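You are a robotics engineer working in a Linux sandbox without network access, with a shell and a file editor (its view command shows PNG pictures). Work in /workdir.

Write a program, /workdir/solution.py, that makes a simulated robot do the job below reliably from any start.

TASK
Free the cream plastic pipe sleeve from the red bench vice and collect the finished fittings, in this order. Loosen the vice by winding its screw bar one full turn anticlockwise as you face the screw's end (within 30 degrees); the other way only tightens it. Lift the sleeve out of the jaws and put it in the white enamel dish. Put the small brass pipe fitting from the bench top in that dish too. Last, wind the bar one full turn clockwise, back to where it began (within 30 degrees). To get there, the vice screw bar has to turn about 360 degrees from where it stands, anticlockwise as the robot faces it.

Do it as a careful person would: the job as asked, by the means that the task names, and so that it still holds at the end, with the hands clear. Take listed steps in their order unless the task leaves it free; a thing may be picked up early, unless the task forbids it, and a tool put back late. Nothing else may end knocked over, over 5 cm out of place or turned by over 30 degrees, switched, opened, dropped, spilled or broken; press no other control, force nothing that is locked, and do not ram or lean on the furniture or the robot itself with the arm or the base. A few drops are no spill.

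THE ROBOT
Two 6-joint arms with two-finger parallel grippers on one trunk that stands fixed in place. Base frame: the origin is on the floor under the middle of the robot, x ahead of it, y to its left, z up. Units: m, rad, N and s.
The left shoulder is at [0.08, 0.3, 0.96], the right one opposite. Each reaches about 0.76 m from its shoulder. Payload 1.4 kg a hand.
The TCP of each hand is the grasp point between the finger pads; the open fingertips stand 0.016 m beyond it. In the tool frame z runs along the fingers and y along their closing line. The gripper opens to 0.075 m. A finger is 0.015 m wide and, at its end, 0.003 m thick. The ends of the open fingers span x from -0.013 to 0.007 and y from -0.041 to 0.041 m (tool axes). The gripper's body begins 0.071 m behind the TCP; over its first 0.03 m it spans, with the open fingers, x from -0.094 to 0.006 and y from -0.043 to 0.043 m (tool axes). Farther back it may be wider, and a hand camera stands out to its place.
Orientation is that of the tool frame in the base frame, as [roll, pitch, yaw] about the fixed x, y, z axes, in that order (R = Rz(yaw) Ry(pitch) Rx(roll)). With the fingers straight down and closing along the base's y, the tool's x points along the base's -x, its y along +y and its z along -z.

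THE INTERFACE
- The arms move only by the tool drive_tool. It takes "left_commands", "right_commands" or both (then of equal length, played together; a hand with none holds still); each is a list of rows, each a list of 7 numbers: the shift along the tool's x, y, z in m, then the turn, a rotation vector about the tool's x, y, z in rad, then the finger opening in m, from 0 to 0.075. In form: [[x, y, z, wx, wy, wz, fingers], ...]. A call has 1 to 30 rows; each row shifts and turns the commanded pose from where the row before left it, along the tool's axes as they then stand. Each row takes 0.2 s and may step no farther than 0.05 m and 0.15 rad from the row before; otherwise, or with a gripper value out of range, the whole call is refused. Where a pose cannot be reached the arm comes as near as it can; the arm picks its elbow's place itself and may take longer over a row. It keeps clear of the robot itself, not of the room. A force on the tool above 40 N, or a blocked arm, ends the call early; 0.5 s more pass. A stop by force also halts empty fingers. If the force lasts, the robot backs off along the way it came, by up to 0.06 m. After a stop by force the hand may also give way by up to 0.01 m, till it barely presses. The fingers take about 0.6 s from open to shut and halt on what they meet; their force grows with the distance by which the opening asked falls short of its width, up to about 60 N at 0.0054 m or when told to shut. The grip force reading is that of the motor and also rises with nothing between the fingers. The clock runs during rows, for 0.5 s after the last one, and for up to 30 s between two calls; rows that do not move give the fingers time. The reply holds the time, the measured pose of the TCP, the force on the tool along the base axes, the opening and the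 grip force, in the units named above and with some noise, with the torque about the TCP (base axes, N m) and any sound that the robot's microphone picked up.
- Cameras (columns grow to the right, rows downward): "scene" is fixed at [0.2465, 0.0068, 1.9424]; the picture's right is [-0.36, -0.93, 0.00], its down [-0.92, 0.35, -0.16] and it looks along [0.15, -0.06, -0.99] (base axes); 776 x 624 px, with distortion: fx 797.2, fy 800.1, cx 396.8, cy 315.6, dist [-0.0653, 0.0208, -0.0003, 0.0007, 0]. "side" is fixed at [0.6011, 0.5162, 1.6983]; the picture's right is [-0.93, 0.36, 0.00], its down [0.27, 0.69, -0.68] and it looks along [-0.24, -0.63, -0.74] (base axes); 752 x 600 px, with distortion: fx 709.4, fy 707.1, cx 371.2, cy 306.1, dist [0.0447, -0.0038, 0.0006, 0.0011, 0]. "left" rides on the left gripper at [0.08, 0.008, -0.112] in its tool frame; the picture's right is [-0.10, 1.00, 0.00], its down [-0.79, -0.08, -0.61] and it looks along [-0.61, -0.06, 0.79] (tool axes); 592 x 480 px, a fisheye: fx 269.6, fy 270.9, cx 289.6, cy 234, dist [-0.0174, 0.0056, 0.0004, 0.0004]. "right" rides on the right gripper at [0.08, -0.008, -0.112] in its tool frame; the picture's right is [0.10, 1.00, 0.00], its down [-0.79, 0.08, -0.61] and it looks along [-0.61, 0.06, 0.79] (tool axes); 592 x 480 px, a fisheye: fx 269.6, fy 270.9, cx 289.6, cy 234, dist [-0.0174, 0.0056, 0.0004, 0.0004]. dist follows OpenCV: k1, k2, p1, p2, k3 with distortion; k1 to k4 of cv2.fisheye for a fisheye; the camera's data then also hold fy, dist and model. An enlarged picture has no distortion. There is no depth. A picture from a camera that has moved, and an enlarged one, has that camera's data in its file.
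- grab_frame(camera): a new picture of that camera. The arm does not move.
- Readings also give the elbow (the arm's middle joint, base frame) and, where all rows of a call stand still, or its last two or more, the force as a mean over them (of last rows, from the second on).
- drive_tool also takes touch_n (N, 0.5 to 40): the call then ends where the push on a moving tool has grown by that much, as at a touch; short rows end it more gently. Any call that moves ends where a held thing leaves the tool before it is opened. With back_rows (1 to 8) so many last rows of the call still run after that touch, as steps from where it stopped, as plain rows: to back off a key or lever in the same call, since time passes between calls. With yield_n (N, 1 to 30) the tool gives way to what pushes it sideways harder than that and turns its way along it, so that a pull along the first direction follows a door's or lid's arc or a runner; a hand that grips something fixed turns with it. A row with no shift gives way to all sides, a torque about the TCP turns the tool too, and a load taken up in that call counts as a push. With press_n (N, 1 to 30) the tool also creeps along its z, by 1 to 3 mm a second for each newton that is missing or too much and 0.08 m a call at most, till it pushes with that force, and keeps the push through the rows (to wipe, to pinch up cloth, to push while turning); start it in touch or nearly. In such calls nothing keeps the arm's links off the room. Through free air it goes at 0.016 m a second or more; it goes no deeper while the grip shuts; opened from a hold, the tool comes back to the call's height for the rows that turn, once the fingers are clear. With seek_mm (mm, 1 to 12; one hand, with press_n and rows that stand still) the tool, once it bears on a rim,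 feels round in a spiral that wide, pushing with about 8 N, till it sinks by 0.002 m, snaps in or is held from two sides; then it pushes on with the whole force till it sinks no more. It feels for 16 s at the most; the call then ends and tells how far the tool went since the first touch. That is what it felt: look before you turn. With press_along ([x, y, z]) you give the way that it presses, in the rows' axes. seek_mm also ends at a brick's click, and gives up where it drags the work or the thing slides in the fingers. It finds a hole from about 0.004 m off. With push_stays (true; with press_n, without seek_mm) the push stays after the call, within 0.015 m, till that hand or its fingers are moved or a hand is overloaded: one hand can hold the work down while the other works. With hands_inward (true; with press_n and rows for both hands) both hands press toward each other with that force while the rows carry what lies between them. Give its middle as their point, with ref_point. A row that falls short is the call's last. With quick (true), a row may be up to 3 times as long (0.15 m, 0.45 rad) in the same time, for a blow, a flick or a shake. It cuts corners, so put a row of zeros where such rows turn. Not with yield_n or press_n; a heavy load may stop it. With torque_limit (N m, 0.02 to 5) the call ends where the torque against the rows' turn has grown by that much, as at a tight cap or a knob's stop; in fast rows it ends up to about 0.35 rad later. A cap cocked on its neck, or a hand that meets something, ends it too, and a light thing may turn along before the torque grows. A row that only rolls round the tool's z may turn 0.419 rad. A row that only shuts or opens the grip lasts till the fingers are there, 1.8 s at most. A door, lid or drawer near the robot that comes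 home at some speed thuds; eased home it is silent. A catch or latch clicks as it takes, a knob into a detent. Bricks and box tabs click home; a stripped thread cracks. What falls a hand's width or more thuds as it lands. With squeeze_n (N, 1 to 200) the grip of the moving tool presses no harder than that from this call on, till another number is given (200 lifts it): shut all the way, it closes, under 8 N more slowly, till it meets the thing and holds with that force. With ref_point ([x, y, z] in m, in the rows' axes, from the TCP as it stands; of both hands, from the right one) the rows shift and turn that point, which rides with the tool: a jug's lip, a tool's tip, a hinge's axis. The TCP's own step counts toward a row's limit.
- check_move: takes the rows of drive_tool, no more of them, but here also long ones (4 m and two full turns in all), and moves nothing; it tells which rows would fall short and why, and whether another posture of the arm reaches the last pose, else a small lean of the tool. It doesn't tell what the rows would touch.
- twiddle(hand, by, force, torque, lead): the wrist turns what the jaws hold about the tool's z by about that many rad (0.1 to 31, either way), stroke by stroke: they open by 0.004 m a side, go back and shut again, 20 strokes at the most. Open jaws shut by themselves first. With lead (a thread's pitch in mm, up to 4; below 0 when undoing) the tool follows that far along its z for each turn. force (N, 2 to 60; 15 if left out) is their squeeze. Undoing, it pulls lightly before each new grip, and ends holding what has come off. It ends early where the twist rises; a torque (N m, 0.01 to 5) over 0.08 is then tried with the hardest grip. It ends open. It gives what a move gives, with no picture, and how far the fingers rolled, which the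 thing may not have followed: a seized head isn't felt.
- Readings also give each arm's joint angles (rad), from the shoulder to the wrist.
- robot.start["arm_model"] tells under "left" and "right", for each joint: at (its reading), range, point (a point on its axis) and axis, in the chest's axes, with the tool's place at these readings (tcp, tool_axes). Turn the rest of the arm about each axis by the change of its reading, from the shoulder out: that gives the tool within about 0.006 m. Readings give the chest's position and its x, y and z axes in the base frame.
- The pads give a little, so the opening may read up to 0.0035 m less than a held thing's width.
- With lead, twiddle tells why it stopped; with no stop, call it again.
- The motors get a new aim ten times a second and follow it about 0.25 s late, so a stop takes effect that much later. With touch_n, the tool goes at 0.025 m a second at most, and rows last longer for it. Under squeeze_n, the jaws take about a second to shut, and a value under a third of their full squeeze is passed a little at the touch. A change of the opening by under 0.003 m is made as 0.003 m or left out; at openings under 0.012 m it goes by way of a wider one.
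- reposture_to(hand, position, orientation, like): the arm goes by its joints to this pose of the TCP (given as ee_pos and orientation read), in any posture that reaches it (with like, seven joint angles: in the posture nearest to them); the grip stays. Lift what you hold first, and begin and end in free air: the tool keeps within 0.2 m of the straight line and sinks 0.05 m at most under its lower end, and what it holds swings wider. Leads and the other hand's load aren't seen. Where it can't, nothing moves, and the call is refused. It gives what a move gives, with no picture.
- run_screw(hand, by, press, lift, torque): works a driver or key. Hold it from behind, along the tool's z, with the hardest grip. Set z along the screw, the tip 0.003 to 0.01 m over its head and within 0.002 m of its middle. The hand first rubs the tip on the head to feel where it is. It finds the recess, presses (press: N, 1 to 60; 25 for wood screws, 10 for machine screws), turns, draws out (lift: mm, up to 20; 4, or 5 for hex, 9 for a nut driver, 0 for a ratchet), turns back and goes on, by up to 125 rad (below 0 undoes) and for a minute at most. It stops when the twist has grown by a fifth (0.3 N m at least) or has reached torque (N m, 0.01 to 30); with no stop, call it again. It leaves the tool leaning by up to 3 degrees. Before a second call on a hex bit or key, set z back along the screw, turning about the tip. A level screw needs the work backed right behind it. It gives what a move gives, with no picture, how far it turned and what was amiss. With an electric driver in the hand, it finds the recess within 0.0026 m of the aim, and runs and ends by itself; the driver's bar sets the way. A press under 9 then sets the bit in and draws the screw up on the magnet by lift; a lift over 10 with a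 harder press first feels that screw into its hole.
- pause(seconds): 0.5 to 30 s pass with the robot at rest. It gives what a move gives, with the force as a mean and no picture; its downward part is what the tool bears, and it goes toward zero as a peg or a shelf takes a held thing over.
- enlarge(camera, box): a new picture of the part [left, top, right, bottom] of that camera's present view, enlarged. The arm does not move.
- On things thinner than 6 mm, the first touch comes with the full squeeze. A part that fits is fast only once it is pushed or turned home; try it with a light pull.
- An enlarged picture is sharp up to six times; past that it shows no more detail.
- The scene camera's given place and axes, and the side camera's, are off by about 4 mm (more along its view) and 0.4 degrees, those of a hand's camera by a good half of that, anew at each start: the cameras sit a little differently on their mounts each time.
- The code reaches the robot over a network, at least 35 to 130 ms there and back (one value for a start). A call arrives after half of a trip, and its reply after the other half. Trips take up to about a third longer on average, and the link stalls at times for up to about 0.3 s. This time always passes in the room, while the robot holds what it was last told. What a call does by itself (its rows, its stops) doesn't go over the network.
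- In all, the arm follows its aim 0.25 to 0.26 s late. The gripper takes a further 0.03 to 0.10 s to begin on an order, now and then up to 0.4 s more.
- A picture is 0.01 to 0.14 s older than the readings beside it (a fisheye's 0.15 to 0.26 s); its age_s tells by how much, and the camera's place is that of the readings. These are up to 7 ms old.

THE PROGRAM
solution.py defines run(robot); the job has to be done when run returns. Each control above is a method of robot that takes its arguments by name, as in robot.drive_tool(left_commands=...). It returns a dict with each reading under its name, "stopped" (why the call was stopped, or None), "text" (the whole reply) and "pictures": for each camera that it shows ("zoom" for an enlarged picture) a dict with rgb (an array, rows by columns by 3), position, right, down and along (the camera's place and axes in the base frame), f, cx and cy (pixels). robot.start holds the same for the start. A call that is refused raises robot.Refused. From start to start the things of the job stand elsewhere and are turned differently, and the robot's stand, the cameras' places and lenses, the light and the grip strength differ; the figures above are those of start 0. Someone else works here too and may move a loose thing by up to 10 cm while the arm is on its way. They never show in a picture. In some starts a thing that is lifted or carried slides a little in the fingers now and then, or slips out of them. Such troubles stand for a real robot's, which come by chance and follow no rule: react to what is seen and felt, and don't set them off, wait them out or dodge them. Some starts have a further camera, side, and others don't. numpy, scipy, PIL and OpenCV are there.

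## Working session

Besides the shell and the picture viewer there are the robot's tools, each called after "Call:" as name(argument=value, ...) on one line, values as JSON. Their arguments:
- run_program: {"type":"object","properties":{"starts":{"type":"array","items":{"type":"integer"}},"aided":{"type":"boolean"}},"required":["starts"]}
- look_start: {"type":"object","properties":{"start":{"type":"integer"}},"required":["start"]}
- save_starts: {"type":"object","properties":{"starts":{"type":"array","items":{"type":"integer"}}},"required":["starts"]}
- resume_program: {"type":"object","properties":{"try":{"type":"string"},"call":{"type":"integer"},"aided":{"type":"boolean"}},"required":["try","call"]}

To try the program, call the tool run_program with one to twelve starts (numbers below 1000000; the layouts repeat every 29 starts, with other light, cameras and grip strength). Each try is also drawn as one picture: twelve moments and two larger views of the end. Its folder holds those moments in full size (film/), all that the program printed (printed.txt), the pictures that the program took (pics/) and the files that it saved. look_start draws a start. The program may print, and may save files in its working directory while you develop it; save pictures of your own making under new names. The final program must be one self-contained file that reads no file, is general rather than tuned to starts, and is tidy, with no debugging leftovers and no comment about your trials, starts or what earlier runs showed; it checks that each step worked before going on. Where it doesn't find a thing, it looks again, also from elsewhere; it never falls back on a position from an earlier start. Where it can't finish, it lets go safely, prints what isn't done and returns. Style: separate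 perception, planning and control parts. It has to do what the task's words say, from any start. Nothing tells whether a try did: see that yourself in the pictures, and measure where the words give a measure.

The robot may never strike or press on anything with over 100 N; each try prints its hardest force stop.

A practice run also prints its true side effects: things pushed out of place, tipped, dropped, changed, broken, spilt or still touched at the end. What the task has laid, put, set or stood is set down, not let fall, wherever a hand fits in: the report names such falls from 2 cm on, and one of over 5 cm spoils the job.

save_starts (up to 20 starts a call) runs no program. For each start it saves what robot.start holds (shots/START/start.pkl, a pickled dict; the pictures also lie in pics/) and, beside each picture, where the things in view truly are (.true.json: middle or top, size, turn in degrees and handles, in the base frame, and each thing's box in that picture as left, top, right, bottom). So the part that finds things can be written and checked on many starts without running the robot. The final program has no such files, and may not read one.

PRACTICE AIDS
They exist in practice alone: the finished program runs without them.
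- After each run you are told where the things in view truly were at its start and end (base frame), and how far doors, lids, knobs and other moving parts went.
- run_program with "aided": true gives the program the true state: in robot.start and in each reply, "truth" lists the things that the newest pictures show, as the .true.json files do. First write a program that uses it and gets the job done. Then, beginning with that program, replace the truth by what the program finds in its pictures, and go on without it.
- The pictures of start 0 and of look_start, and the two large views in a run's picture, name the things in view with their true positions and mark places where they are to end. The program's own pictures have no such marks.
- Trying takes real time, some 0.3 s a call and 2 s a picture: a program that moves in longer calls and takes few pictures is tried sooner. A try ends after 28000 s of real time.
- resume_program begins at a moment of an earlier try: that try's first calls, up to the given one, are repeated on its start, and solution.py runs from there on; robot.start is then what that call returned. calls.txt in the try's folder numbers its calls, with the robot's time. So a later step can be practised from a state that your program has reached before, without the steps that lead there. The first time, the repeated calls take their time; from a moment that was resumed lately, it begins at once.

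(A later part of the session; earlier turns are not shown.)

```bash
cd /workdir && ls runs/020_start5 runs/020_start5/pics | head -70; cat src/b_see.py
```

```text
runs/020_start5:
calls.txt
film
film.png
fit002.jpg
fit004.jpg
fit005.jpg
fit009.jpg
fit011.jpg
fit012.jpg
fit014.jpg
fit017.jpg
fit020.jpg
fit029.jpg
fit033.jpg
fit043.jpg
fit046.jpg
fit047.jpg
fit050.jpg
fit052.jpg
fit058.jpg
fit069.jpg
fit070.jpg
fit072.jpg
fit073.jpg
fit077.jpg
fit084.jpg
fit085.jpg
fit088.jpg
fit090.jpg
fit099.jpg
fit107.jpg
fit108.jpg
fit111.jpg
fit119.jpg
fit123.jpg
fit133.jpg
log.txt
pics
printed.txt
solution.py
view003.pkl
view004.pkl
view005.pkl
view008.pkl
view009.pkl
view010.pkl
view011.pkl
view012.pkl
view014.pkl
view017.pkl
view020.pkl
view029.pkl
view033.pkl
view043.pkl
view045.pkl
view046.pkl
view047.pkl
view050.pkl
view052.pkl
view058.pkl
view068.pkl
view069.pkl
view070.pkl
view071.pkl
view072.pkl
view073.pkl
view077.pkl
view083.pkl
view084.pkl


# ======================================================================================
# Perception
# ======================================================================================

class View:
    """A picture with its camera."""

    def __init__(self, picture):
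        self.rgb = np.asarray(picture["rgb"])
        axes = np.column_stack([picture["right"], picture["down"], picture["along"]])
        self.pose = Pose(np.array(picture["position"], float), rotation(rotation_vector(axes)))
        self.focal = np.array([picture["f"], picture.get("fy", picture["f"])], float)
        self.centre = np.array([picture["cx"], picture["cy"]], float)
        self.dist = np.array(picture.get("dist", np.zeros(5)), float)
        self.fisheye = picture.get("model") == "fisheye"
        self.size = np.array(self.rgb.shape[1::-1])
        self.wood = np.float32([150, 118, 83])  # the bench's colour tells light and colour cast
        self.hidden = np.zeros(self.rgb.shape[:2], np.uint8)
        if self.fisheye:
            self.hidden[:] = 1
            cv2.circle(self.hidden, tuple(map(int, self.centre)), int(1.08 * self.focal[0]), 0, -1)

    def project(self, points):
        local, k = self.pose.inward(points), self.dist
        if self.fisheye:
            angle = np.arctan2(length(local[..., :2]), local[..., 2])
            bent = angle * np.polyval([*k[3::-1], 1], angle ** 2)
            return unit(local[..., :2]) * bent[..., None] * self.focal + self.centre
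        x, y = (local[..., i] / np.maximum(local[..., 2], 0.01) for i in (0, 1))
        r2 = np.minimum(x * x + y * y, 1.5)
        gain = 1 + r2 * (k[0] + r2 * (k[1] + r2 * k[4]))
        bent = [x * gain + 2 * k[2] * x * y + k[3] * (r2 + 2 * x * x),
                y * gain + 2 * k[3] * x * y + k[2] * (r2 + 2 * y * y)]
        return np.stack(bent, axis=-1) * self.focal + self.centre

    def on_level(self, pixels, level):
        """Where the rays of these pixels meet a level plane."""
        plane = ((np.asarray(pixels, float) - self.centre) / self.focal).reshape(-1, 1, 2)
        undistort = cv2.fisheye.undistortPoints if self.fisheye else cv2.undistortPoints
        plane = undistort(plane, np.eye(3), self.dist)[:, 0]
        rays = np.column_stack([plane, np.ones(len(plane))]) @ self.pose.axes.T
        points = self.pose.position + rays * (level - self.pose.position[2]) / rays[:, 2:]
        return points.reshape(np.shape(pixels)[:-1] + (3,))

    def scale_at(self, point):
        """Pixels to the metre."""
        local = self.pose.inward(point)
        return self.focal[0] / np.maximum(length(local) if self.fisheye else local[..., 2], 0.01)

    def hide(self, balls):
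        """Leave out what these balls of the robot cover."""
        balls = balls[length(balls[:, :3] - self.pose.position) > 0.09]
        radii = (balls[:, 3] + 0.003) * self.scale_at(balls[:, :3])
        for pixel, radius in zip(self.project(balls[:, :3]), radii):
            cv2.circle(self.hidden, tuple(map(int, pixel)), int(radius), 1, -1)

    def sample(self, image, pixels):
        """Values of a one-channel image; NaN where the view shows nothing."""
        where = [pixels[..., 1], pixels[..., 0]]
        values = ndimage.map_coordinates(image, where, order=1, cval=np.nan)
        return np.where(ndimage.map_coordinates(self.hidden, where, order=0), np.nan, values)

    @cached_property
    def smooth(self):
        return cv2.GaussianBlur(self.rgb.astype(np.float32), (0, 0), 0.8)

    @cached_property
    def tints(self):
        return Tints(self.smooth, self.wood)


def red_paint(view):
    r, g, b = cv2.split(view.smooth)
    return ramp((r - g - 1.5 * np.abs(g - b)) / (r + 15), 0, 0.4)


def wood_colour(view, vice):
    """The colour of the bench top, or None if this view shows too little of it."""
    grid = [[x, y, Vice.FOOT] for x in np.arange(*Vice.BENCH_X, 0.01)
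            for y in np.arange(*Vice.BENCH_Y, 0.01)]
    pixels = view.project(vice.frame.outward(grid))
    colours = np.column_stack([view.sample(channel, pixels) for channel in cv2.split(view.smooth)])
    r, g, b = np.nan_to_num(colours).T
    brown = (r > 1.08 * g) & (r < 1.7 * g) & (g > 1.1 * b) & (g > 30)
    return np.median(colours[brown], axis=0).astype(np.float32) if brown.sum() > 30 else None


class Tints:
    """How much each pixel looks like brass, something white or bare wood, from 0 to 1."""

    def __init__(self, rgb, wood):
        red, self.green, self.blue = cv2.split(np.log((rgb + 5) / (wood + 5)))
        self.redder, self.yellower = red - self.green, self.green - self.blue

    @cached_property
    def brass(self):
        return ramp(self.yellower - 0.8 * np.abs(self.redder), 0.03, 0.36)

    @cached_property
    def pale(self):
        return ramp(self.blue, 0.25, 0.7) * ramp(self.yellower, -0.65, -0.5)

    @cached_property
    def whitish(self):
        """Pale, or as colourless as a white thing in the shade."""
        return np.maximum(self.pale, 0.7 * ramp(self.yellower, -0.04, -0.2))

    def cream(self, enamel):
        """What is merely pale counts half, since glare bleaches cream."""
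        yellower = cv2.GaussianBlur(self.yellower, (0, 0), 1.0)
        return np.maximum(0.5 * self.pale,
                          ramp(yellower - enamel, 0.02, 0.07) * ramp(yellower, 0.1, 0.0)
                          * ramp(self.redder, -0.02, -0.1) * ramp(self.blue, -0.3, 0.2))

    @cached_property
    def wood(self):
        return (ramp(np.abs(self.redder), 0.2, 0.1) * ramp(np.abs(self.yellower), 0.24, 0.14)
                * ramp(self.green, -1.2, -0.9))


def enamel_hue(view, dish):
    """How much yellower than wood the white of the dish looks."""
    hues = []
    if dish is not None:
        around = view.project(ring(dish.foot + 0.8 * Dish.RIM_HEIGHT * Z, Z, 0.05, 80))
        hues = view.sample(view.tints.yellower, around)[view.sample(view.tints.pale, around) > 0.5]
    return np.median(hues) if len(hues) else -0.32


class Outline:
    """Points along the outline of convex parts, save where screens may cover it."""

    def __init__(self, view, parts, screens=()):
        self.view = view
        sight = unit(np.vstack(parts).mean(axis=0) - view.pose.position)
        across = unit(np.cross(view.pose.axes[:, 1], sight))
        eye = Pose(view.pose.position, np.column_stack([across, np.cross(sight, across), sight]))

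        def flat(points):
            local = eye.inward(points)
            return view.focal[0] * local[:, :2] / np.maximum(local[:, 2:], 0.01)

        loops = [part[cv2.convexHull(flat(part).astype(np.float32), returnPoints=False)[:, 0]]
                 for part in [*parts, *screens]]
        loops = [np.vstack([loop, loop[:1]]) for loop in loops]
        spacing = max(2.0, np.ptp(flat(np.vstack(parts)), axis=0).max() / 70)
        points, tangents = [], []
        for loop in loops[:len(parts)]:
            run = np.append(0, np.cumsum(length(np.diff(flat(loop), axis=0))))
            marks = np.arange(spacing / 2, run[-1], spacing)
            along = np.column_stack([np.interp(marks, run, values) for values in loop.T])
            free = np.ones(len(marks), bool)
            for other in loops:
                if other is not loop:
                    corners = flat(other)
                    outward = unit(np.diff(corners, axis=0)[:, ::-1] * [1, -1])
                    outside = flat(along) @ outward.T - np.sum(corners[:-1] * outward, axis=1)
                    free &= outside.max(axis=1) > 1
            points.append(along[free])
            tangents.append(unit(np.diff(loop, axis=0))[np.searchsorted(run, marks[free]) - 1])
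        self.points = np.vstack(points)
        self.pixels = view.project(self.points)
        ahead = view.project(self.points + 1e-4 * np.vstack(tangents)) - self.pixels
        self.normals = unit(ahead[:, ::-1] * [1, -1])

    def best_shift(self, image, reach):
        """The pixel shift within reach that best parts bright inside from dark outside."""
        step = max(1.0, reach / 14)
        offsets = np.arange(-reach, reach + step / 2, step)
        shifts = np.stack(np.meshgrid(offsets, offsets), axis=-1).reshape(-1, 1, 2)
        inner, outer = (self.view.sample(image, self.pixels + shifts + side * self.normals)
                        for side in (-step - 1, step + 1))
        contrast = np.nansum(inner - outer, axis=1) / max(len(self.pixels), 1)
        return shifts[contrast.argmax(), 0], contrast.max()

    def edges(self, image, reach, shift):
        """For each point: the nearest clear edge, whether there is one, whether it is in view."""
        offsets = np.arange(-reach - 2, reach + 2.1, 0.5)
        lines = (self.pixels + shift)[:, None] + offsets[:, None] * self.normals[:, None]
        profile = self.view.sample(image, lines)
        seen = ~np.isnan(profile).any(axis=1)
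        drop, offsets = np.nan_to_num(profile[:, :-8] - profile[:, 8:]), offsets[4:-4]
        best = (drop * (1 - 0.3 * np.abs(offsets) / reach)).argmax(axis=1)
        strength = drop[np.arange(len(drop)), best]
        near = np.abs(offsets - offsets[best, None]) <= 2
        weights = near * np.maximum(drop - 0.5 * strength[:, None], 1e-6)
        offset = weights @ offsets / weights.sum(axis=1)
        return self.pixels + shift + offset[:, None] * self.normals, seen & (strength > 0.25), seen


@dataclass
class Fit:
    """A turn about a pivot, then a shift; match is the share of an outline that was found."""
    pivot: np.ndarray
    motion: np.ndarray
    covariance: np.ndarray = None
    match: float = 0.0

    @classmethod
    def expected(cls, pivot, shifts, turns):
        """No motion, give or take these three shifts and three turns."""
        return cls(pivot, np.zeros(6), np.diag(np.maximum([*shifts, *turns], 1e-5) ** 2))

    @property
    def turning(self):
        return rotation(self.motion[3:])

    def doubt_at(self, point):
        """How far off a carried point is likely to be."""
        slopes = np.hstack([np.eye(3), np.cross(np.eye(3), point - self.pivot).T])
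        return np.sqrt(np.linalg.eigvalsh(slopes @ self.covariance @ slopes.T).max())

    def carry(self, points):
        return (points - self.pivot) @ self.turning.T + self.pivot + self.motion[:3]


def fit_outline(view, image, parts, screens, prior, search):
    """Move a shape till its outline lies on the edge of a bright patch in the image.

    prior is what is known of that motion so far; search is how far to the side to look.
    """
    fit, pivot = replace(prior), prior.pivot
    stiffness = np.linalg.inv(prior.covariance)
    scale = view.scale_at(np.vstack(parts).mean(axis=0))
    tolerance = max(1.5, 0.001 * scale)

    def outline_now():
        return Outline(view, [fit.carry(p) for p in parts], [fit.carry(p) for p in screens])

    shift, _ = outline_now().best_shift(image, search * scale)
    for reach in np.round(tolerance * np.array([7, 5, 4, 3, 2, 2])):
        outline = outline_now()
        edges, found, seen = outline.edges(image, reach, shift)
        if found.sum() < 10:
            return replace(prior, match=0.0)
        points = (outline.points[found] - pivot - fit.motion[:3]) @ fit.turning + pivot
        edges, normals, shift = edges[found], outline.normals[found], 0

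        def misses(motion):
            return np.sum((view.project(Fit(pivot, motion).carry(points)) - edges) * normals, 1)

        for _ in range(5):
            miss = misses(fit.motion)
            slopes = np.array([misses(fit.motion + 1e-5 * e) - miss for e in np.eye(6)]) / 1e-5
            width = max(reach / 4, 1.5 * np.median(np.abs(miss)))
            weights = 12 / len(miss) / (width ** 2 + miss ** 2)
            pull = slopes @ (weights * miss) + stiffness @ (fit.motion - prior.motion)
            fit.covariance = np.linalg.inv((slopes * weights) @ slopes.T + stiffness)
            fit.motion = fit.motion - fit.covariance @ pull
        close = np.abs(misses(fit.motion)) < tolerance
        fit.match = close.sum() / max(seen.sum(), 0.5 * len(seen))
    change = fit.motion - prior.motion
    return fit if change @ stiffness @ change < 25 else replace(prior, match=0.0)


def peaks(image, floor, apart, most):
    """(column, row) of the highest points above floor that lie this far apart."""
    image, found = np.nan_to_num(image).astype(np.float32), []
    while len(found) < most:
        _, top, _, place = cv2.minMaxLoc(image)
        if top <= floor:
            break
        found.append(place)
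        cv2.circle(image, place, int(apart), floor - 1, -1)
    return found


def refine_vice(view, vice, search):
    prior = Fit.expected(vice.frame.outward(0.12 * X), [0.05, 0.05, 0.03], [0, 0, 0.2])
    fit = fit_outline(view, red_paint(view), vice.castings(), vice.steelwork(), prior, search)
    frame = Pose(fit.carry(vice.frame.position), fit.turning @ vice.frame.axes)
    return replace(vice, frame=frame), fit.match


def spot_vice(view, level):
    """The red thing near this level that looks most like the vice, and how well it matches."""
    paint = red_paint(view)
    scale = view.scale_at(view.on_level(view.centre, level))
    guesses = []
    for pixel in peaks(cv2.GaussianBlur(paint, (0, 0), 0.04 * scale), 0.2, 0.09 * scale, 5):
        middle = view.on_level(pixel, level)
        for yaw in np.arange(-90, 91, 7.5) * DEG:
            vice = Vice(Pose(middle - turn(Z, yaw) @ (0.13 * X), turn(Z, yaw)))
            outline = Outline(view, vice.castings(), vice.steelwork())
            shift, contrast = outline.best_shift(paint, 0.06 * scale)
            vice.frame = vice.frame.moved(view.on_level(pixel + shift, level) - middle)
            guesses.append((contrast, vice))
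    guesses.sort(key=lambda guess: -guess[0])
    fits = [refine_vice(view, vice, 0.015) for _, vice in guesses[:4]]
    return max(fits, key=lambda fit: fit[1], default=(None, 0.0))


class BenchPlan:
    """A view redrawn as a plan of the bench, to pick out things by colour and size."""
    CELL = 0.002

    def __init__(self, view, vice, height):
        self.view, self.vice = view, vice
        xs, ys = (np.arange(low - 0.04, high, self.CELL)
                  for low, high in (Vice.BENCH_X, Vice.BENCH_Y))
< truncated lines 373-390 >
...away = np.hypot(*np.mgrid[-reach:reach + 1, -reach:reach + 1]) / cells
        disc, surround = away < 0.9, (away > 1.25) & (away < 1.6)
        kernel = disc / disc.sum() - surround / surround.sum()
        response = cv2.filter2D(np.nan_to_num(self.redraw(image)), -1, kernel,
                                borderType=cv2.BORDER_CONSTANT)
        return self.places(response, floor, 1.6 * radius, most)


def unexplained(view, bench):
    """1 in the pixels that show none of the things of the job, else 0."""
    parts = bench.vice.castings() + bench.vice.steelwork()
    for thing in bench.loose_things():
        parts += thing.parts()
    mask = np.ones(view.hidden.shape, np.float32)
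    for part in parts:
        corners = cv2.convexHull(view.project(part).astype(np.int32))
        cv2.fillConvexPoly(mask, corners, 0)
        cv2.polylines(mask, [corners], True, 0, 7)
    return mask


def find_bulbs(view, bench):
    """White blobs as wide as a bulb's globe, also where they are only partly in view."""
    plan = BenchPlan(view, bench.vice, Bench.BULB_MIDDLE)
    pale = plan.redraw(view.tints.pale * unexplained(view, bench))
    depth = ndimage.distance_transform_edt(~(pale < 0.5)) * plan.CELL
    solid = ndimage.binary_erosion(pale > 0.5, iterations=4)
    return plan.places(depth * solid, 0.019, 1.5 * Bench.BULB_RADIUS, 8)


def find_clutter(view, bench):
    plan = BenchPlan(view, bench.vice, 0.01)
    covered = plan.redraw((1 - view.tints.wood) * unexplained(view, bench)) > 0.7
    covered &= bench.vice.beyond_bench(plan.points) < -0.02
    return plan.points[::3, ::3][ndimage.binary_opening(covered, iterations=3)[::3, ::3]]


def refine_dish(view, dish):
    prior = Fit.expected(dish.foot, [0.05, 0.05, 0.008 * view.fisheye], [0, 0, 0])
    fit = fit_outline(view, view.tints.pale, dish.parts(), [], prior, 0.025)
    return Dish(fit.carry(dish.foot)), fit.match


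def resting(view, kind, place):
    """The ways in which a fitting that seems to lie at this place may lie or stand."""
    upright = view.on_level(view.project(place), place[2] + kind.span / 2 - kind.radius)
    return [Fitting(kind, upright, Z),
            *(Fitting(kind, place, axis) for axis in turn(Z, np.arange(0, 180, 15) * DEG) @ X)]


def refine_fitting(view, image, guesses, search):
    """The best of these guesses, laid on a bright patch of the image, and how well it matches."""
    for reach in view.scale_at(guesses[0].centre) * np.array([search, 0.008]):
        shifts, contrasts = zip(*(Outline(view, guess.parts()).best_shift(image, reach)
                                  for guess in guesses))
        best = np.argmax(contrasts)
        pixel = view.project(guesses[best].centre) + shifts[best]
        guesses = [replace(g, centre=view.on_level(pixel, g.centre[2])) for g in guesses]
    guess = guesses[best]
    prior = Fit.expected(guess.centre, [0.02, 0.02, 0], [0, 0, 0.3])
    fit = fit_outline(view, image, guess.parts(), [], prior, 0.004)
    return Fitting(guess.kind, fit.carry(guess.centre), fit.turning @ guess.axis), fit.match


def find_in_dish(view, image, dish, kind):
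    """There a fitting may be partly hidden or bleached, so a patch of its colour is proof."""
    opening = np.zeros(image.shape, np.uint8)
    rim = ring(dish.foot + Dish.RIM_HEIGHT * Z, Z, Dish.RIM_RADIUS - 0.005)
    cv2.fillConvexPoly(opening, view.project(rim).astype(np.int32), 1)
    scale = view.scale_at(dish.foot)
    patch = ndimage.binary_opening((image > 0.6) & (opening > view.hidden),
                                   iterations=1 + int(0.001 * scale))
    if patch.sum() / scale ** 2 < 0.15 * kind.span * kind.body_radius:
        return None
    middle = np.median(np.argwhere(patch), axis=0)[::-1]
    place = view.on_level(middle, dish.foot[2] + Dish.FLOOR_HEIGHT + kind.radius)
    return refine_fitting(view, image, resting(view, kind, place), 0.012)[0]


def read_bar(view, vice, doubt):
    """By how much the bar stands anticlockwise of where it is thought to, and how clearly."""
    hub = vice.slide.position
    errors = np.arange(-doubt, doubt, 0.5 * DEG)
    radii = np.concatenate([side * np.linspace(0.02, 0.066, 24) for side in (-1, 1)])
    spokes = vice.spoke(vice.bar_angle + errors)[:, None]
    middles = hub + radii[:, None] * spokes
    across = unit(np.cross(spokes, hub - view.pose.position))
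    shades = cv2.split(np.log(view.smooth + 20))

    def colour(offset):
        pixels = view.project(middles + offset * Vice.BAR_RADIUS * across)
        return np.stack([view.sample(shade, pixels) for shade in shades], axis=-1)

    first, second = (ramp(length(colour(0.7 * side) - colour(1.3 * side)), 0.03, 0.35)
                     for side in (-1, 1))
    grey = ramp(np.ptp(colour(0), axis=-1), 0.5, 0.2)
    evidence = (first + second) / 2 * (0.3 + 0.7 * grey)
    score = np.nansum(evidence, axis=1) / np.maximum(np.sum(~np.isnan(evidence), axis=1), 24)
    score = ndimage.gaussian_filter1d(score, 1.5)
    return errors[score.argmax()], score.max()


class Eyes:
    """Takes the pictures, keeps the map up to date and places the hands on it."""
    GOOD_MATCH, SURE_MATCH = 0.5, 0.65

    def __init__(self, robot, hands):
        self.robot, self.hands = robot, hands
        self.fixed = [name for name in ("scene", "side") if name in robot.start["pictures"]]
        self.shifts = {name: np.zeros(3) for name in self.fixed}
        self.woods = {}
        self.left_at = {}       # where a fitting should be, as far as the robot knows
        self.bench = None

    def view(self, camera, box=None):
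        if box is None:
            view = View(self.robot.grab_frame(camera=camera)["pictures"][camera])
        else:
            view = View(self.robot.enlarge(camera=camera, box=box)["pictures"]["zoom"])
        if camera in self.fixed:
            view.pose = view.pose.moved(self.shifts[camera])
        else:
            view.pose = self.hands[camera].pose.riding(view.pose, self.hands[camera].reading)
        for hand in self.hands.values():
            view.hide(hand.balls())
        if self.bench is not None:
            wood = None if box else wood_colour(view, self.bench.vice)
            if wood is not None:
                self.woods[camera] = wood
            view.wood = self.woods.get(camera, view.wood)
        return view

    def close_up(self, camera, view, point, reach):
        """An enlarged view of the surroundings of a point; a hand's camera is close enough."""
        if camera not in self.fixed:
            return view
        half = min(reach * view.scale_at(point), view.size.min() / 2)
        middle = np.clip(view.project(point), half, view.size - half)
        return self.view(camera, [int(value) for value in (*(middle - half), *(middle + half))])

    def best(self, fits):
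        """The first thing that matches very well, else the best that matches well, or None."""
        best, best_match = None, self.GOOD_MATCH
        for thing, match in fits:
            if match > best_match:
                best, best_match = thing, match
            if match > self.SURE_MATCH:
                break
        return best

    def find_vice(self):
        """Begin the map, from the first fixed camera that shows the vice."""
        for camera in self.fixed:
            view = self.view(camera)
            vice, _ = spot_vice(view, self.robot.start["chest position"][2])
            if vice is not None:
                near = self.close_up(camera, view, vice.frame.outward(0.11 * X), 0.16)
                vice = self.best([refine_vice(near, vice, 0.01)])
            if vice is not None:
                self.bench = Bench(vice)
                self.left_at[SLEEVE] = vice.frame.outward(Vice.JAW_TOP)
                return True
        return False

    def note_obstacles(self, view):
        """Take over what the view shows of them, and keep those that it does not show."""
        bench = self.bench

        def renewed(old, new):
            old = np.reshape(old, (-1, 3))
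            return [*old[np.isnan(view.sample(view.smooth[..., 0], view.project(old)))], *new]

        bench.bulbs = renewed(bench.bulbs, find_bulbs(view, bench))
        bench.clutter = renewed(bench.clutter, find_clutter(view, bench))

    def mapped(self, kinds):
        return self.bench.dish is not None and all(kind in self.bench.fittings for kind in kinds)

    def look_over(self, kinds):
        """Map the dish and these fittings afresh with the fixed cameras."""
        self.bench.dish = None
        for kind in kinds:
            self.bench.fittings.pop(kind, None)
        for camera in self.fixed:
            if not self.mapped(kinds):
                self.survey(camera, kinds)

    def survey(self, camera, kinds):
        """Add the dish and these fittings to the map, where they are missing from it."""
        bench, view = self.bench, self.view(camera)
        if camera != "scene":
            self.align(camera, view)
        if bench.dish is None:
            bench.dish = self.find_dish(view)
        for kind in kinds:
            if kind not in bench.fittings:
                fitting = self.find_fitting(kind, camera, view)
                if fitting is not None:
                    bench.fittings[kind] = fitting
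        if camera == "scene":
            self.note_obstacles(view)

    def align(self, camera, view):
        """Bring another camera's view into line with the map, by the vice."""
        turns = [0.04 * view.fisheye] * 3
        fit = self.fit(view, self.bench.vice, Fit.expected(view.pose.position, [0.012] * 3, turns))
        if fit.match > self.GOOD_MATCH:
            view.pose = view.pose.after(-fit.motion)
            if camera in self.fixed:
                self.shifts[camera] -= fit.motion[:3]

    def dish_has_moved(self, hand):
        """Find the dish again, also with the camera of the hand that has come to it."""
        bench, before = self.bench, self.bench.dish
        self.look_over([])
        if bench.dish is None:
            self.survey(hand.side, [])
        if bench.dish is None:
            bench.dish = before
            raise Setback("the dish is not seen")
        return before.off_centre(bench.dish.foot) > 0.008

    def find_dish(self, view):
        plan = BenchPlan(view, self.bench.vice, Dish.RIM_HEIGHT)
        return self.best(refine_dish(view, Dish(rim - Dish.RIM_HEIGHT * Z))
                         for rim in plan.patches(view.tints.pale, Dish.RIM_RADIUS, 0.3, 3))

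    def find_fitting(self, kind, camera, view):
        """Look in the dish and outside it; first where the fitting was left."""
        dish = self.bench.dish

        def outside():
            return (self.find_sleeve if kind is SLEEVE else self.find_nipple)(camera, view)

        def inside():
            near = self.close_up(camera, view, dish.foot + Dish.RIM_HEIGHT * Z, 0.11)
            image = near.tints.cream(enamel_hue(view, dish)) if kind is SLEEVE else near.tints.brass
            return find_in_dish(near, image, dish, kind)

        if dish is None:
            return outside()
        if kind in self.left_at and dish.off_centre(self.left_at[kind]) < Dish.RIM_RADIUS:
            return inside() or outside()
        return outside() or inside()

    def find_nipple(self, camera, view):
        def at_rest(place):
            near = self.close_up(camera, view, place, 0.11)
            return refine_fitting(near, near.tints.brass, resting(near, NIPPLE, place), 0.012)

        plan = BenchPlan(view, self.bench.vice, NIPPLE.radius)
        return self.best(map(at_rest, plan.patches(view.tints.brass, 0.016, 0.2, 5)))

    def find_sleeve(self, camera, view):
        """Other pale things match it in part, so only where it was left will a fair match do."""
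        for sleeve, match in self.sleeve_candidates(camera, view):
            expected = length(sleeve.centre - self.left_at.get(SLEEVE, np.inf)) < 0.06
            if match > (0.42 if expected else 0.72):
                return sleeve
        return None

    def sleeve_candidates(self, camera, view):
        """Best fits on the jaws, on the bench top and down between the jaws."""
        vice, enamel = self.bench.vice, enamel_hue(view, self.bench.dish)
        wedged = Fitting(SLEEVE, vice.frame.outward(Vice.JAW_TOP) + 0.5 * SLEEVE.radius * Z,
                         vice.frame.axes @ unit(X + Z))
        near = self.close_up(camera, view, wedged.centre, 0.11)
        yield refine_fitting(near, near.tints.cream(enamel), [wedged], 0.05)

        places = []
        if camera in self.fixed:    # from low down, a bulb would pass for a sleeve farther off
            bore = int(1.5 * SLEEVE.radius * view.scale_at(wedged.centre))
            strays = view.tints.cream(enamel) * unexplained(view, self.bench)
            plan = BenchPlan(view, vice, SLEEVE.radius)
            places = plan.patches(ndimage.grey_closing(strays, bore), 0.022, 0.5, 4)
        for place in (*places, vice.frame.outward(Vice.THROAT) + SLEEVE.radius * Z):
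            near = self.close_up(camera, view, place, 0.11)
            yield refine_fitting(near, near.tints.cream(enamel), resting(near, SLEEVE, place), 0.04)

    def fit(self, view, thing, prior):
        """How a thing of the map has to move to lie where this view shows it."""
        bench = self.bench
        if thing is None or view.pose.inward(bench.middle_of(thing))[2] < 0.03:
            return replace(prior, match=0.0)
        search = 0.012 + 3 * prior.doubt_at(bench.middle_of(thing))
        if thing is bench.vice:
            screens = [part for other in bench.loose_things() for part in other.parts()]
            return fit_outline(view, red_paint(view), thing.castings(),
                               thing.steelwork() + screens, prior, search)
        image = view.tints.brass if thing is bench.fittings.get(NIPPLE) else view.tints.whitish
        return fit_outline(view, image, thing.parts(), [], prior, search)

    def place_hand(self, hand, target):
        """Correct the hand's place on the map by how its camera sees landmarks and the target.

        Gives the corrected view, or None if the target is not where the map has it.
        """
        view, tool, arm = self.view(hand.side), hand.pose, hand.arm
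        arm.forget(0.1)
        known = Fit(tool.position, np.zeros(6), arm.tool_doubt(hand.reading))
        map_doubt = Fit.expected(tool.position, [0.002] * 3, [0.008] * 3).covariance
        for thing in (self.bench.vice, self.bench.dish, target):
            fit = self.fit(view, thing, replace(known, covariance=known.covariance + map_doubt))
            seen = fit.match > (self.GOOD_MATCH if thing is target else self.SURE_MATCH)
            if seen:
                known = fit
            if thing is target:
                break
        arm.learn(hand.reading, -known.motion, known.covariance)
        if not seen:
            arm.forget(0.7)
            return None
        view.pose = hand.pose.riding(view.pose, tool)
        return view
```

```bash
cd /workdir && cat src/a_shapes.py
```

```text
"""Loosen a bench vice, collect a pipe sleeve and a brass fitting in a dish, and close the vice.

Shapes      what the things and the hands look like.
Perception  lays those shapes on pictures. The overhead camera gives a map of the bench; a
            hand's camera then tells where that hand really is on the map.
Planning    chooses winding strokes, grasps, set-downs and routes on the map.
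Control     moves a hand by its readings.
Job         takes the steps in order and checks each of them.

Units are m, rad and N.
"""
import re
from contextlib import suppress
from dataclasses import dataclass, field, replace
from functools import cached_property
from itertools import islice

import cv2
import numpy as np
from scipy import ndimage
from scipy.spatial import ConvexHull, cKDTree
from scipy.spatial.transform import Rotation

X, Y, Z = np.eye(3)
DEG = np.pi / 180


class Setback(Exception):
    """A step has not worked."""


# ======================================================================================
# Shapes
# ======================================================================================

def length(v):
    return np.sqrt(np.sum(np.square(v), axis=-1))


def unit(v):
    return v / np.maximum(length(v), 1e-12)[..., None]


def ramp(value, zero, one):
    return np.clip((value - zero) / (one - zero), 0, 1)


def rotation(vector):
    return Rotation.from_rotvec(vector).as_matrix()


def rotation_vector(matrix):
    return Rotation.from_matrix(matrix).as_rotvec()


def turn(axis, angle):
    return rotation(np.multiply.outer(angle, axis))


def ring(centre, axis, radius, count=20):
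    """Points of a circle about a unit axis."""
    first = unit(np.cross(axis, X if abs(axis[2]) > 0.9 else Z))
    return centre + radius * turn(axis, np.arange(count) * 2 * np.pi / count) @ first


def rod(centre, axis, span, radius, count=20):
    """Corner points of a cylinder."""
    return np.vstack([ring(centre + side * span / 2 * axis, axis, radius, count)
                      for side in (-1, 1)])


def prism(profile, half_width):
    """Corner points of an (x, z) profile drawn out along y."""
    return np.array([[x, y, z] for x, z in profile for y in (-half_width, half_width)])


def block(xs, zs, half_width):
    return prism([(x, z) for x in xs for z in zs], half_width)


def flattened(v, normal):
    """The direction of v within the plane that has this unit normal."""
    return unit(v - np.sum(v * normal, axis=-1, keepdims=True) * normal)


def balls_of(centres, radii):
    radii = np.broadcast_to(radii, centres.shape[:-1])
    return np.concatenate([centres, radii[..., None]], axis=-1)


@dataclass
class Pose:
    """One frame, or a row of frames along the first index."""
    position: np.ndarray
    axes: np.ndarray

    def __getitem__(self, index):
        return Pose(self.position[index], self.axes[index])

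    def moved(self, shift):
        return Pose(self.position + shift, self.axes)

    def outward(self, points):
        """From this pose's frame to the map."""
        origin = self.position if self.position.ndim == 1 else self.position[:, None]
        return np.asarray(points) @ np.swapaxes(self.axes, -1, -2) + origin

    def inward(self, points):
        """From the map to this pose's frame."""
        return (points - self.position) @ self.axes

    def motion_to(self, other):
        """The shift and the rotation vector, in the map's axes, that lead to another pose."""
        return np.append(other.position - self.position, rotation_vector(other.axes @ self.axes.T))

    def riding(self, rider, carrier):
        """Where a rider comes to be when its carrier is brought to this pose."""
        return Pose(self.outward(carrier.inward(rider.position)),
                    self.axes @ carrier.axes.T @ rider.axes)

    def after(self, motion):
        return Pose(self.position + motion[..., :3], rotation(motion[..., 3:]) @ self.axes)


@dataclass
class Vice:
    """The frame lies in the middle of the bar as first found: x along the screw, z up."""
    frame: Pose
    first_angle: float = 0.0    # of the bar as first found, anticlockwise from level
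    wound: float = 0.0          # anticlockwise turn of the screw since then

    PITCH = 0.006
    BAR_SPAN, BAR_RADIUS = 0.164, 0.005
    FOOT = -0.046               # level of the bench top
    JAW_TOP, THROAT = (0.091, 0, 0.0775), (0.091, 0, 0.020)     # top and floor of the gap
    BENCH_X, BENCH_Y = (0.095, 0.62), (-0.15, 0.90)    # working part of the bench top
    SLIDING_CASTINGS = (
        prism([(0.016, -0.016), (0.016, 0.022), (0.026, 0.050), (0.0385, 0.0775),
               (0.0636, 0.0775), (0.0636, -0.016)], 0.0367),
        block((0.0464, 0.065), (0.0512, 0.0775), 0.0702))
    FIXED_CASTINGS = (
        block((0.117, 0.1343), (0.0512, 0.0775), 0.0702),
        prism([(0.119, -0.035), (0.119, 0.0775), (0.1455, 0.0775), (0.157, 0.033),
               (0.157, -0.035)], 0.038),
        block((0.119, 0.2223), (-0.035, 0.021), 0.0398),
        np.array([[0.1648 + sx * (0.0458 + 0.019 * np.cos(a)),
                   sy * (0.0657 + 0.019 * np.sin(a)), z]
                  for sx in (-1, 1) for sy in (-1, 1) for z in (-0.046, -0.035)
                  for a in np.linspace(0, np.pi / 2, 4)]))
    SLIDING_STEEL = (block((0.065, 0.071), (0.054, 0.0775), 0.0702),
                     rod(0.002 * X, X, 0.028, 0.0135, 12))
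    FIXED_STEEL = (block((0.111, 0.117), (0.054, 0.0775), 0.0702),
                   block((0.058, 0.119), (-0.012, 0.020), 0.022))

    @property
    def bench_level(self):
        return self.frame.position[2] + self.FOOT

    @property
    def slide(self):
        """Frame of the sliding jaw and the screw."""
        return self.frame.moved(-self.PITCH * self.wound / (2 * np.pi) * self.frame.axes[:, 0])

    @property
    def bar_angle(self):
        return self.first_angle + self.wound

    def spoke(self, angle):
        """Direction from the hub, anticlockwise from the right as one faces the screw."""
        return turn(self.frame.axes[:, 0], -angle) @ -self.frame.axes[:, 1]

    def castings(self):
        return ([self.slide.outward(part) for part in self.SLIDING_CASTINGS]
                + [self.frame.outward(part) for part in self.FIXED_CASTINGS])

    def steelwork(self):
        return ([self.slide.outward(part) for part in self.SLIDING_STEEL]
                + [self.frame.outward(part) for part in self.FIXED_STEEL]
                + [rod(self.slide.position, self.spoke(self.bar_angle), self.BAR_SPAN,
                       self.BAR_RADIUS + 0.001, 8)])

    def beyond_bench(self, points):
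        """Level distance of points outside the bench's near edges; negative over the bench."""
        local = self.frame.inward(points)
        return np.maximum(self.BENCH_X[0] - local[..., 0], self.BENCH_Y[0] - local[..., 1])


@dataclass
class Dish:
    foot: np.ndarray

    RIM_RADIUS, RIM_HEIGHT = 0.0615, 0.036
    FLOOR_RADIUS, FLOOR_HEIGHT = 0.0415, 0.005

    def parts(self):
        return [np.vstack([ring(self.foot + self.RIM_HEIGHT * Z, Z, self.RIM_RADIUS, 36),
                           ring(self.foot, Z, self.FLOOR_RADIUS, 36)])]

    def off_centre(self, points):
        return length((points - self.foot)[..., :2])

    def gaps(self, points):
        """Distance of points from the floor and the wall."""
        out = self.off_centre(points) - self.FLOOR_RADIUS
        up = points[..., 2] - self.foot[2] - self.FLOOR_HEIGHT
        flare, rise = self.RIM_RADIUS - self.FLOOR_RADIUS, self.RIM_HEIGHT - self.FLOOR_HEIGHT
        share = np.clip((out * flare + up * rise) / (flare ** 2 + rise ** 2), 0, 1)
        wall = np.hypot(out - share * flare, up - share * rise) - 0.002
        return np.where(out < 0, np.minimum(wall, up), wall)

    def holds(self, fitting):
        return (self.off_centre(fitting.centre) < self.RIM_RADIUS - 0.006
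                and fitting.centre[2] < self.foot[2] + self.RIM_HEIGHT + 0.02)


@dataclass(frozen=True)
class Kind:
    name: str
    span: float
    body_radius: float
    collar_span: float
    radius: float       # of the collar round its middle
    hollow: bool
    squeeze: float


SLEEVE = Kind("sleeve", 0.045, 0.0200, 0.003, 0.0208, True, 20)
NIPPLE = Kind("brass fitting", 0.040, 0.0101, 0.007, 0.0131, False, 30)


@dataclass
class Fitting:
    kind: Kind
    centre: np.ndarray
    axis: np.ndarray

    def parts(self):
        kind = self.kind
        return [rod(self.centre, self.axis, kind.span, kind.body_radius),
                rod(self.centre, self.axis, kind.collar_span, kind.radius)]

    def skin(self):
        """Points on the rims of its ends and its collar."""
        kind = self.kind
        return np.vstack([rod(self.centre, self.axis, kind.span, kind.body_radius, 12),
                          ring(self.centre, self.axis, kind.radius, 12)])


@dataclass
class Bench:
    """The map: the base frame as the overhead camera sees it."""
    vice: Vice
    dish: Dish = None
    fittings: dict = field(default_factory=dict)    # by kind
    bulbs: list = field(default_factory=list)       # middles of the globes of standing bulbs
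    clutter: list = field(default_factory=list)     # points of the top that something else covers

    BULB_RADIUS, BULB_MIDDLE, CLUTTER_HEIGHT = 0.030, 0.077, 0.05

    def loose_things(self):
        return [thing for thing in (self.dish, *self.fittings.values()) if thing is not None]

    def middle_of(self, thing):
        return np.vstack(thing.castings() if thing is self.vice else thing.parts()).mean(axis=0)

    def in_dish(self, fitting):
        return self.dish is not None and self.dish.holds(fitting)


def gripper_balls(opening):
    """Balls (x, y, z, radius in the tool frame) that fill a gripper and its camera."""
    finger = [((0.004, -0.001), 0.013, 0.003), ((0.0035, -0.011), 0.003, 0.0035),
              ((0.002, -0.010, -0.021), -0.008, 0.005), ((0.0, -0.016, -0.031), -0.020, 0.0075),
              ((-0.003, -0.022, -0.042), -0.034, 0.010),
              ((-0.006, -0.030, -0.055, -0.080), -0.054, 0.013)]
    balls = [(x, side * (opening / 2 + radius - 0.001), z, radius)
             for xs, z, radius in finger for x in xs for side in (-1, 1)]
    balls += [(x, y, -0.072, 0.014) for x in (-0.007, -0.044, -0.081) for y in (-0.032, 0, 0.032)]
    balls += [(-0.044, 0, z, 0.032) for z in (-0.105, -0.135, -0.166)]
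    balls += [(x, 0, -0.117, 0.008) for x in (0.005, 0.03, 0.055)]
    balls += [(0.085, y, -0.117, 0.015) for y in (-0.008, 0.008)]
    return np.array(balls)


class Arm:
    """An arm on the map: a base turn, three pitch joints, a side swing and a roll.

    The tool is not quite where the motors read it. A Kalman filter learns the errors behind
    that: an offset of each joint, a shift of the arm on the map and a shift in the tool frame.
    """
    UPRIGHT = np.array([0, 0, 0, 0, np.pi / 2, 0])
    LEAST_BEND = 0.13       # of the elbow
    NO_ERRORS = np.zeros(12)
    USUAL_ERRORS = np.array([0.01, 0.01, 0.023, 0.05, 0.04, 0.035, *[0.007] * 3, *[0.0025] * 3])

    def __init__(self, start, side):
        model = start["arm_model"][side]
        chest = np.array(start["chest position"])
        used = length(np.array(model["axis"])) > 0.5
        self.axes = unit(np.array(model["axis"])[used])
        self.pivots = np.array(model["point"])[used] + chest
        self.first_joints = np.array(model["at"])[used]
        self.low, self.high = np.array(model["range"])[used].T
        self.first_tool = Pose(model["tcp"] + chest,
                               rotation(rotation_vector(np.transpose(model["tool_axes"]))))

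        # In the first posture, the joints' offsets turn the tool but hardly shift it.
        spread = np.eye(12)
        spread[6:9, :6] = np.cross(self.first_tool.position - self.pivots, self.axes).T
        spread *= self.USUAL_ERRORS
        self.errors = self.NO_ERRORS
        self.doubt = self.first_doubt = spread @ spread.T

        tool, pivots, axes = self.chain(self.UPRIGHT[None])
        self.senses = np.sign(np.sum(axes[0] * [Z, Y, Y, Y, X, Z], axis=1))
        self.base, self.shoulder, elbow, wrist, swing, roll = pivots[0]
        self.upper_arm, self.forearm = length(elbow - self.shoulder), length(wrist - elbow)
        self.crook = np.arctan2(*(wrist - elbow)[::2])
        self.wrist_link = swing[2] - wrist[2]
        self.tool_offset = tool.position[0] - [roll[0], roll[1], swing[2]]

    def chain(self, joints, errors=None):
        """For rows of joint readings: the tool, and a point and the axis of each joint."""
        offsets, shift, tool_shift = np.split(self.errors if errors is None else errors, [6, 9])
        turned, origin, pivots, axes = np.tile(np.eye(3), (len(joints), 1, 1)), shift, [], []
        changes = joints + offsets - self.first_joints
        for axis, pivot, change in zip(self.axes, self.pivots, changes.T):
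            pivots.append(turned @ pivot + origin)
            axes.append(turned @ axis)
            turned = turned @ turn(axis, change)
            origin = pivots[-1] - turned @ pivot
        tcp = turned @ self.first_tool.outward(tool_shift) + origin
        return (Pose(tcp, turned @ self.first_tool.axes),
                np.stack(pivots, axis=1), np.stack(axes, axis=1))

    def solve(self, poses, errors=None):
        """Joint readings for tool poses, and the room left to the joints' stops or full stretch.

        A pose that lies too far out is drawn back toward the shoulder.
        """
        offsets, shift, tool_shift = np.split(self.errors if errors is None else errors, [6, 9])
        wrist = poses.position - poses.axes @ (self.tool_offset + tool_shift) - shift - self.base
        heading = np.arctan2(wrist[..., 1], wrist[..., 0])
        axes = turn(Z, -heading) @ poses.axes
        pitch = np.pi / 2 - np.arctan2(axes[..., 2, 2], axes[..., 0, 2])
        swing = -np.arcsin(np.clip(axes[..., 1, 2], -1, 1))
        rolled = turn(X, -swing) @ turn(Y, -pitch) @ axes
        roll = np.arctan2(rolled[..., 1, 0], rolled[..., 0, 0])

        ahead, _, above = self.shoulder - self.base
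        out = length(wrist[..., :2]) - ahead - self.wrist_link * np.sin(pitch)
        up = wrist[..., 2] - above - self.wrist_link * np.cos(pitch)
        span, upper, fore = np.hypot(out, up), self.upper_arm, self.forearm
        least_bend = max(self.LEAST_BEND + self.senses[2] * offsets[2], 0.01)
        longest = np.sqrt(upper ** 2 + fore ** 2 + 2 * upper * fore * np.cos(least_bend))
        cosine = (np.minimum(span, longest) ** 2 - upper ** 2 - fore ** 2) / (2 * upper * fore)
        bend = np.arccos(np.clip(cosine, -1, 1))
        lean = np.arctan2(out, up) - np.arctan2(fore * np.sin(bend), upper + fore * np.cos(bend))
        elbow = bend - self.crook
        angles = np.stack([heading, lean, elbow, pitch - lean - elbow, swing, roll], axis=-1)
        joints = self.UPRIGHT + self.senses * angles - offsets
        return joints, np.minimum(self.room(joints), 10 * (longest - span))

    def room(self, joints):
        return np.minimum(joints - self.low, self.high - joints).min(axis=-1)

    def readings_for(self, poses):
        """What the motors read at a row of poses, or as near to each as the arm can come."""
        joints = np.clip(self.solve(poses)[0], self.low + 0.01, self.high - 0.01)
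        return self.chain(joints, self.NO_ERRORS)[0]

    def on_map(self, reading, errors=None):
        joints, _ = self.solve(reading[None], self.NO_ERRORS)
        as_read, mapped = (self.chain(joints, each)[0][0] for each in (self.NO_ERRORS, errors))
        return reading.after(as_read.motion_to(mapped))

    def slopes(self, reading):
        """How the tool shifts and turns with each of the errors."""
        tool = self.on_map(reading)
        return np.column_stack([tool.motion_to(self.on_map(reading, self.errors + nudge))
                                for nudge in 1e-5 * np.eye(12)]) / 1e-5

    def forget(self, share):
        self.doubt = (1 - share) * self.doubt + share * self.first_doubt

    def tool_doubt(self, reading):
        slopes = self.slopes(reading)
        return slopes @ self.doubt @ slopes.T

    def learn(self, reading, motion, doubt_left):
        """Take in that the tool lies off by this motion."""
        doubt_before = self.tool_doubt(reading)
        gain = self.doubt @ self.slopes(reading).T @ np.linalg.inv(doubt_before)
        self.errors = self.errors + gain @ motion
        self.doubt = self.doubt - gain @ (doubt_before - doubt_left) @ gain.T

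    def balls(self, joints, tool_balls):
        """For rows of joint angles: balls that fill the links and what rides on the tool."""
        tool, pivots, axes = self.chain(joints)
        shoulder, elbow, wrist = (pivots[:, i] for i in (1, 2, 3))
        knuckle = elbow + self.crook * np.cross(axes[:, 2], wrist - elbow)
        motor = tool.position - tool.axes @ self.tool_offset - 0.06 * axes[:, 4]
        links = np.hstack([np.linspace(shoulder, elbow, 7, axis=1)[:, 2:],
                           np.linspace(knuckle, wrist, 7, axis=1), motor[:, None]])
        return np.hstack([balls_of(links, 0.042),
                          balls_of(tool.outward(tool_balls[:, :3]), tool_balls[:, 3])])
```

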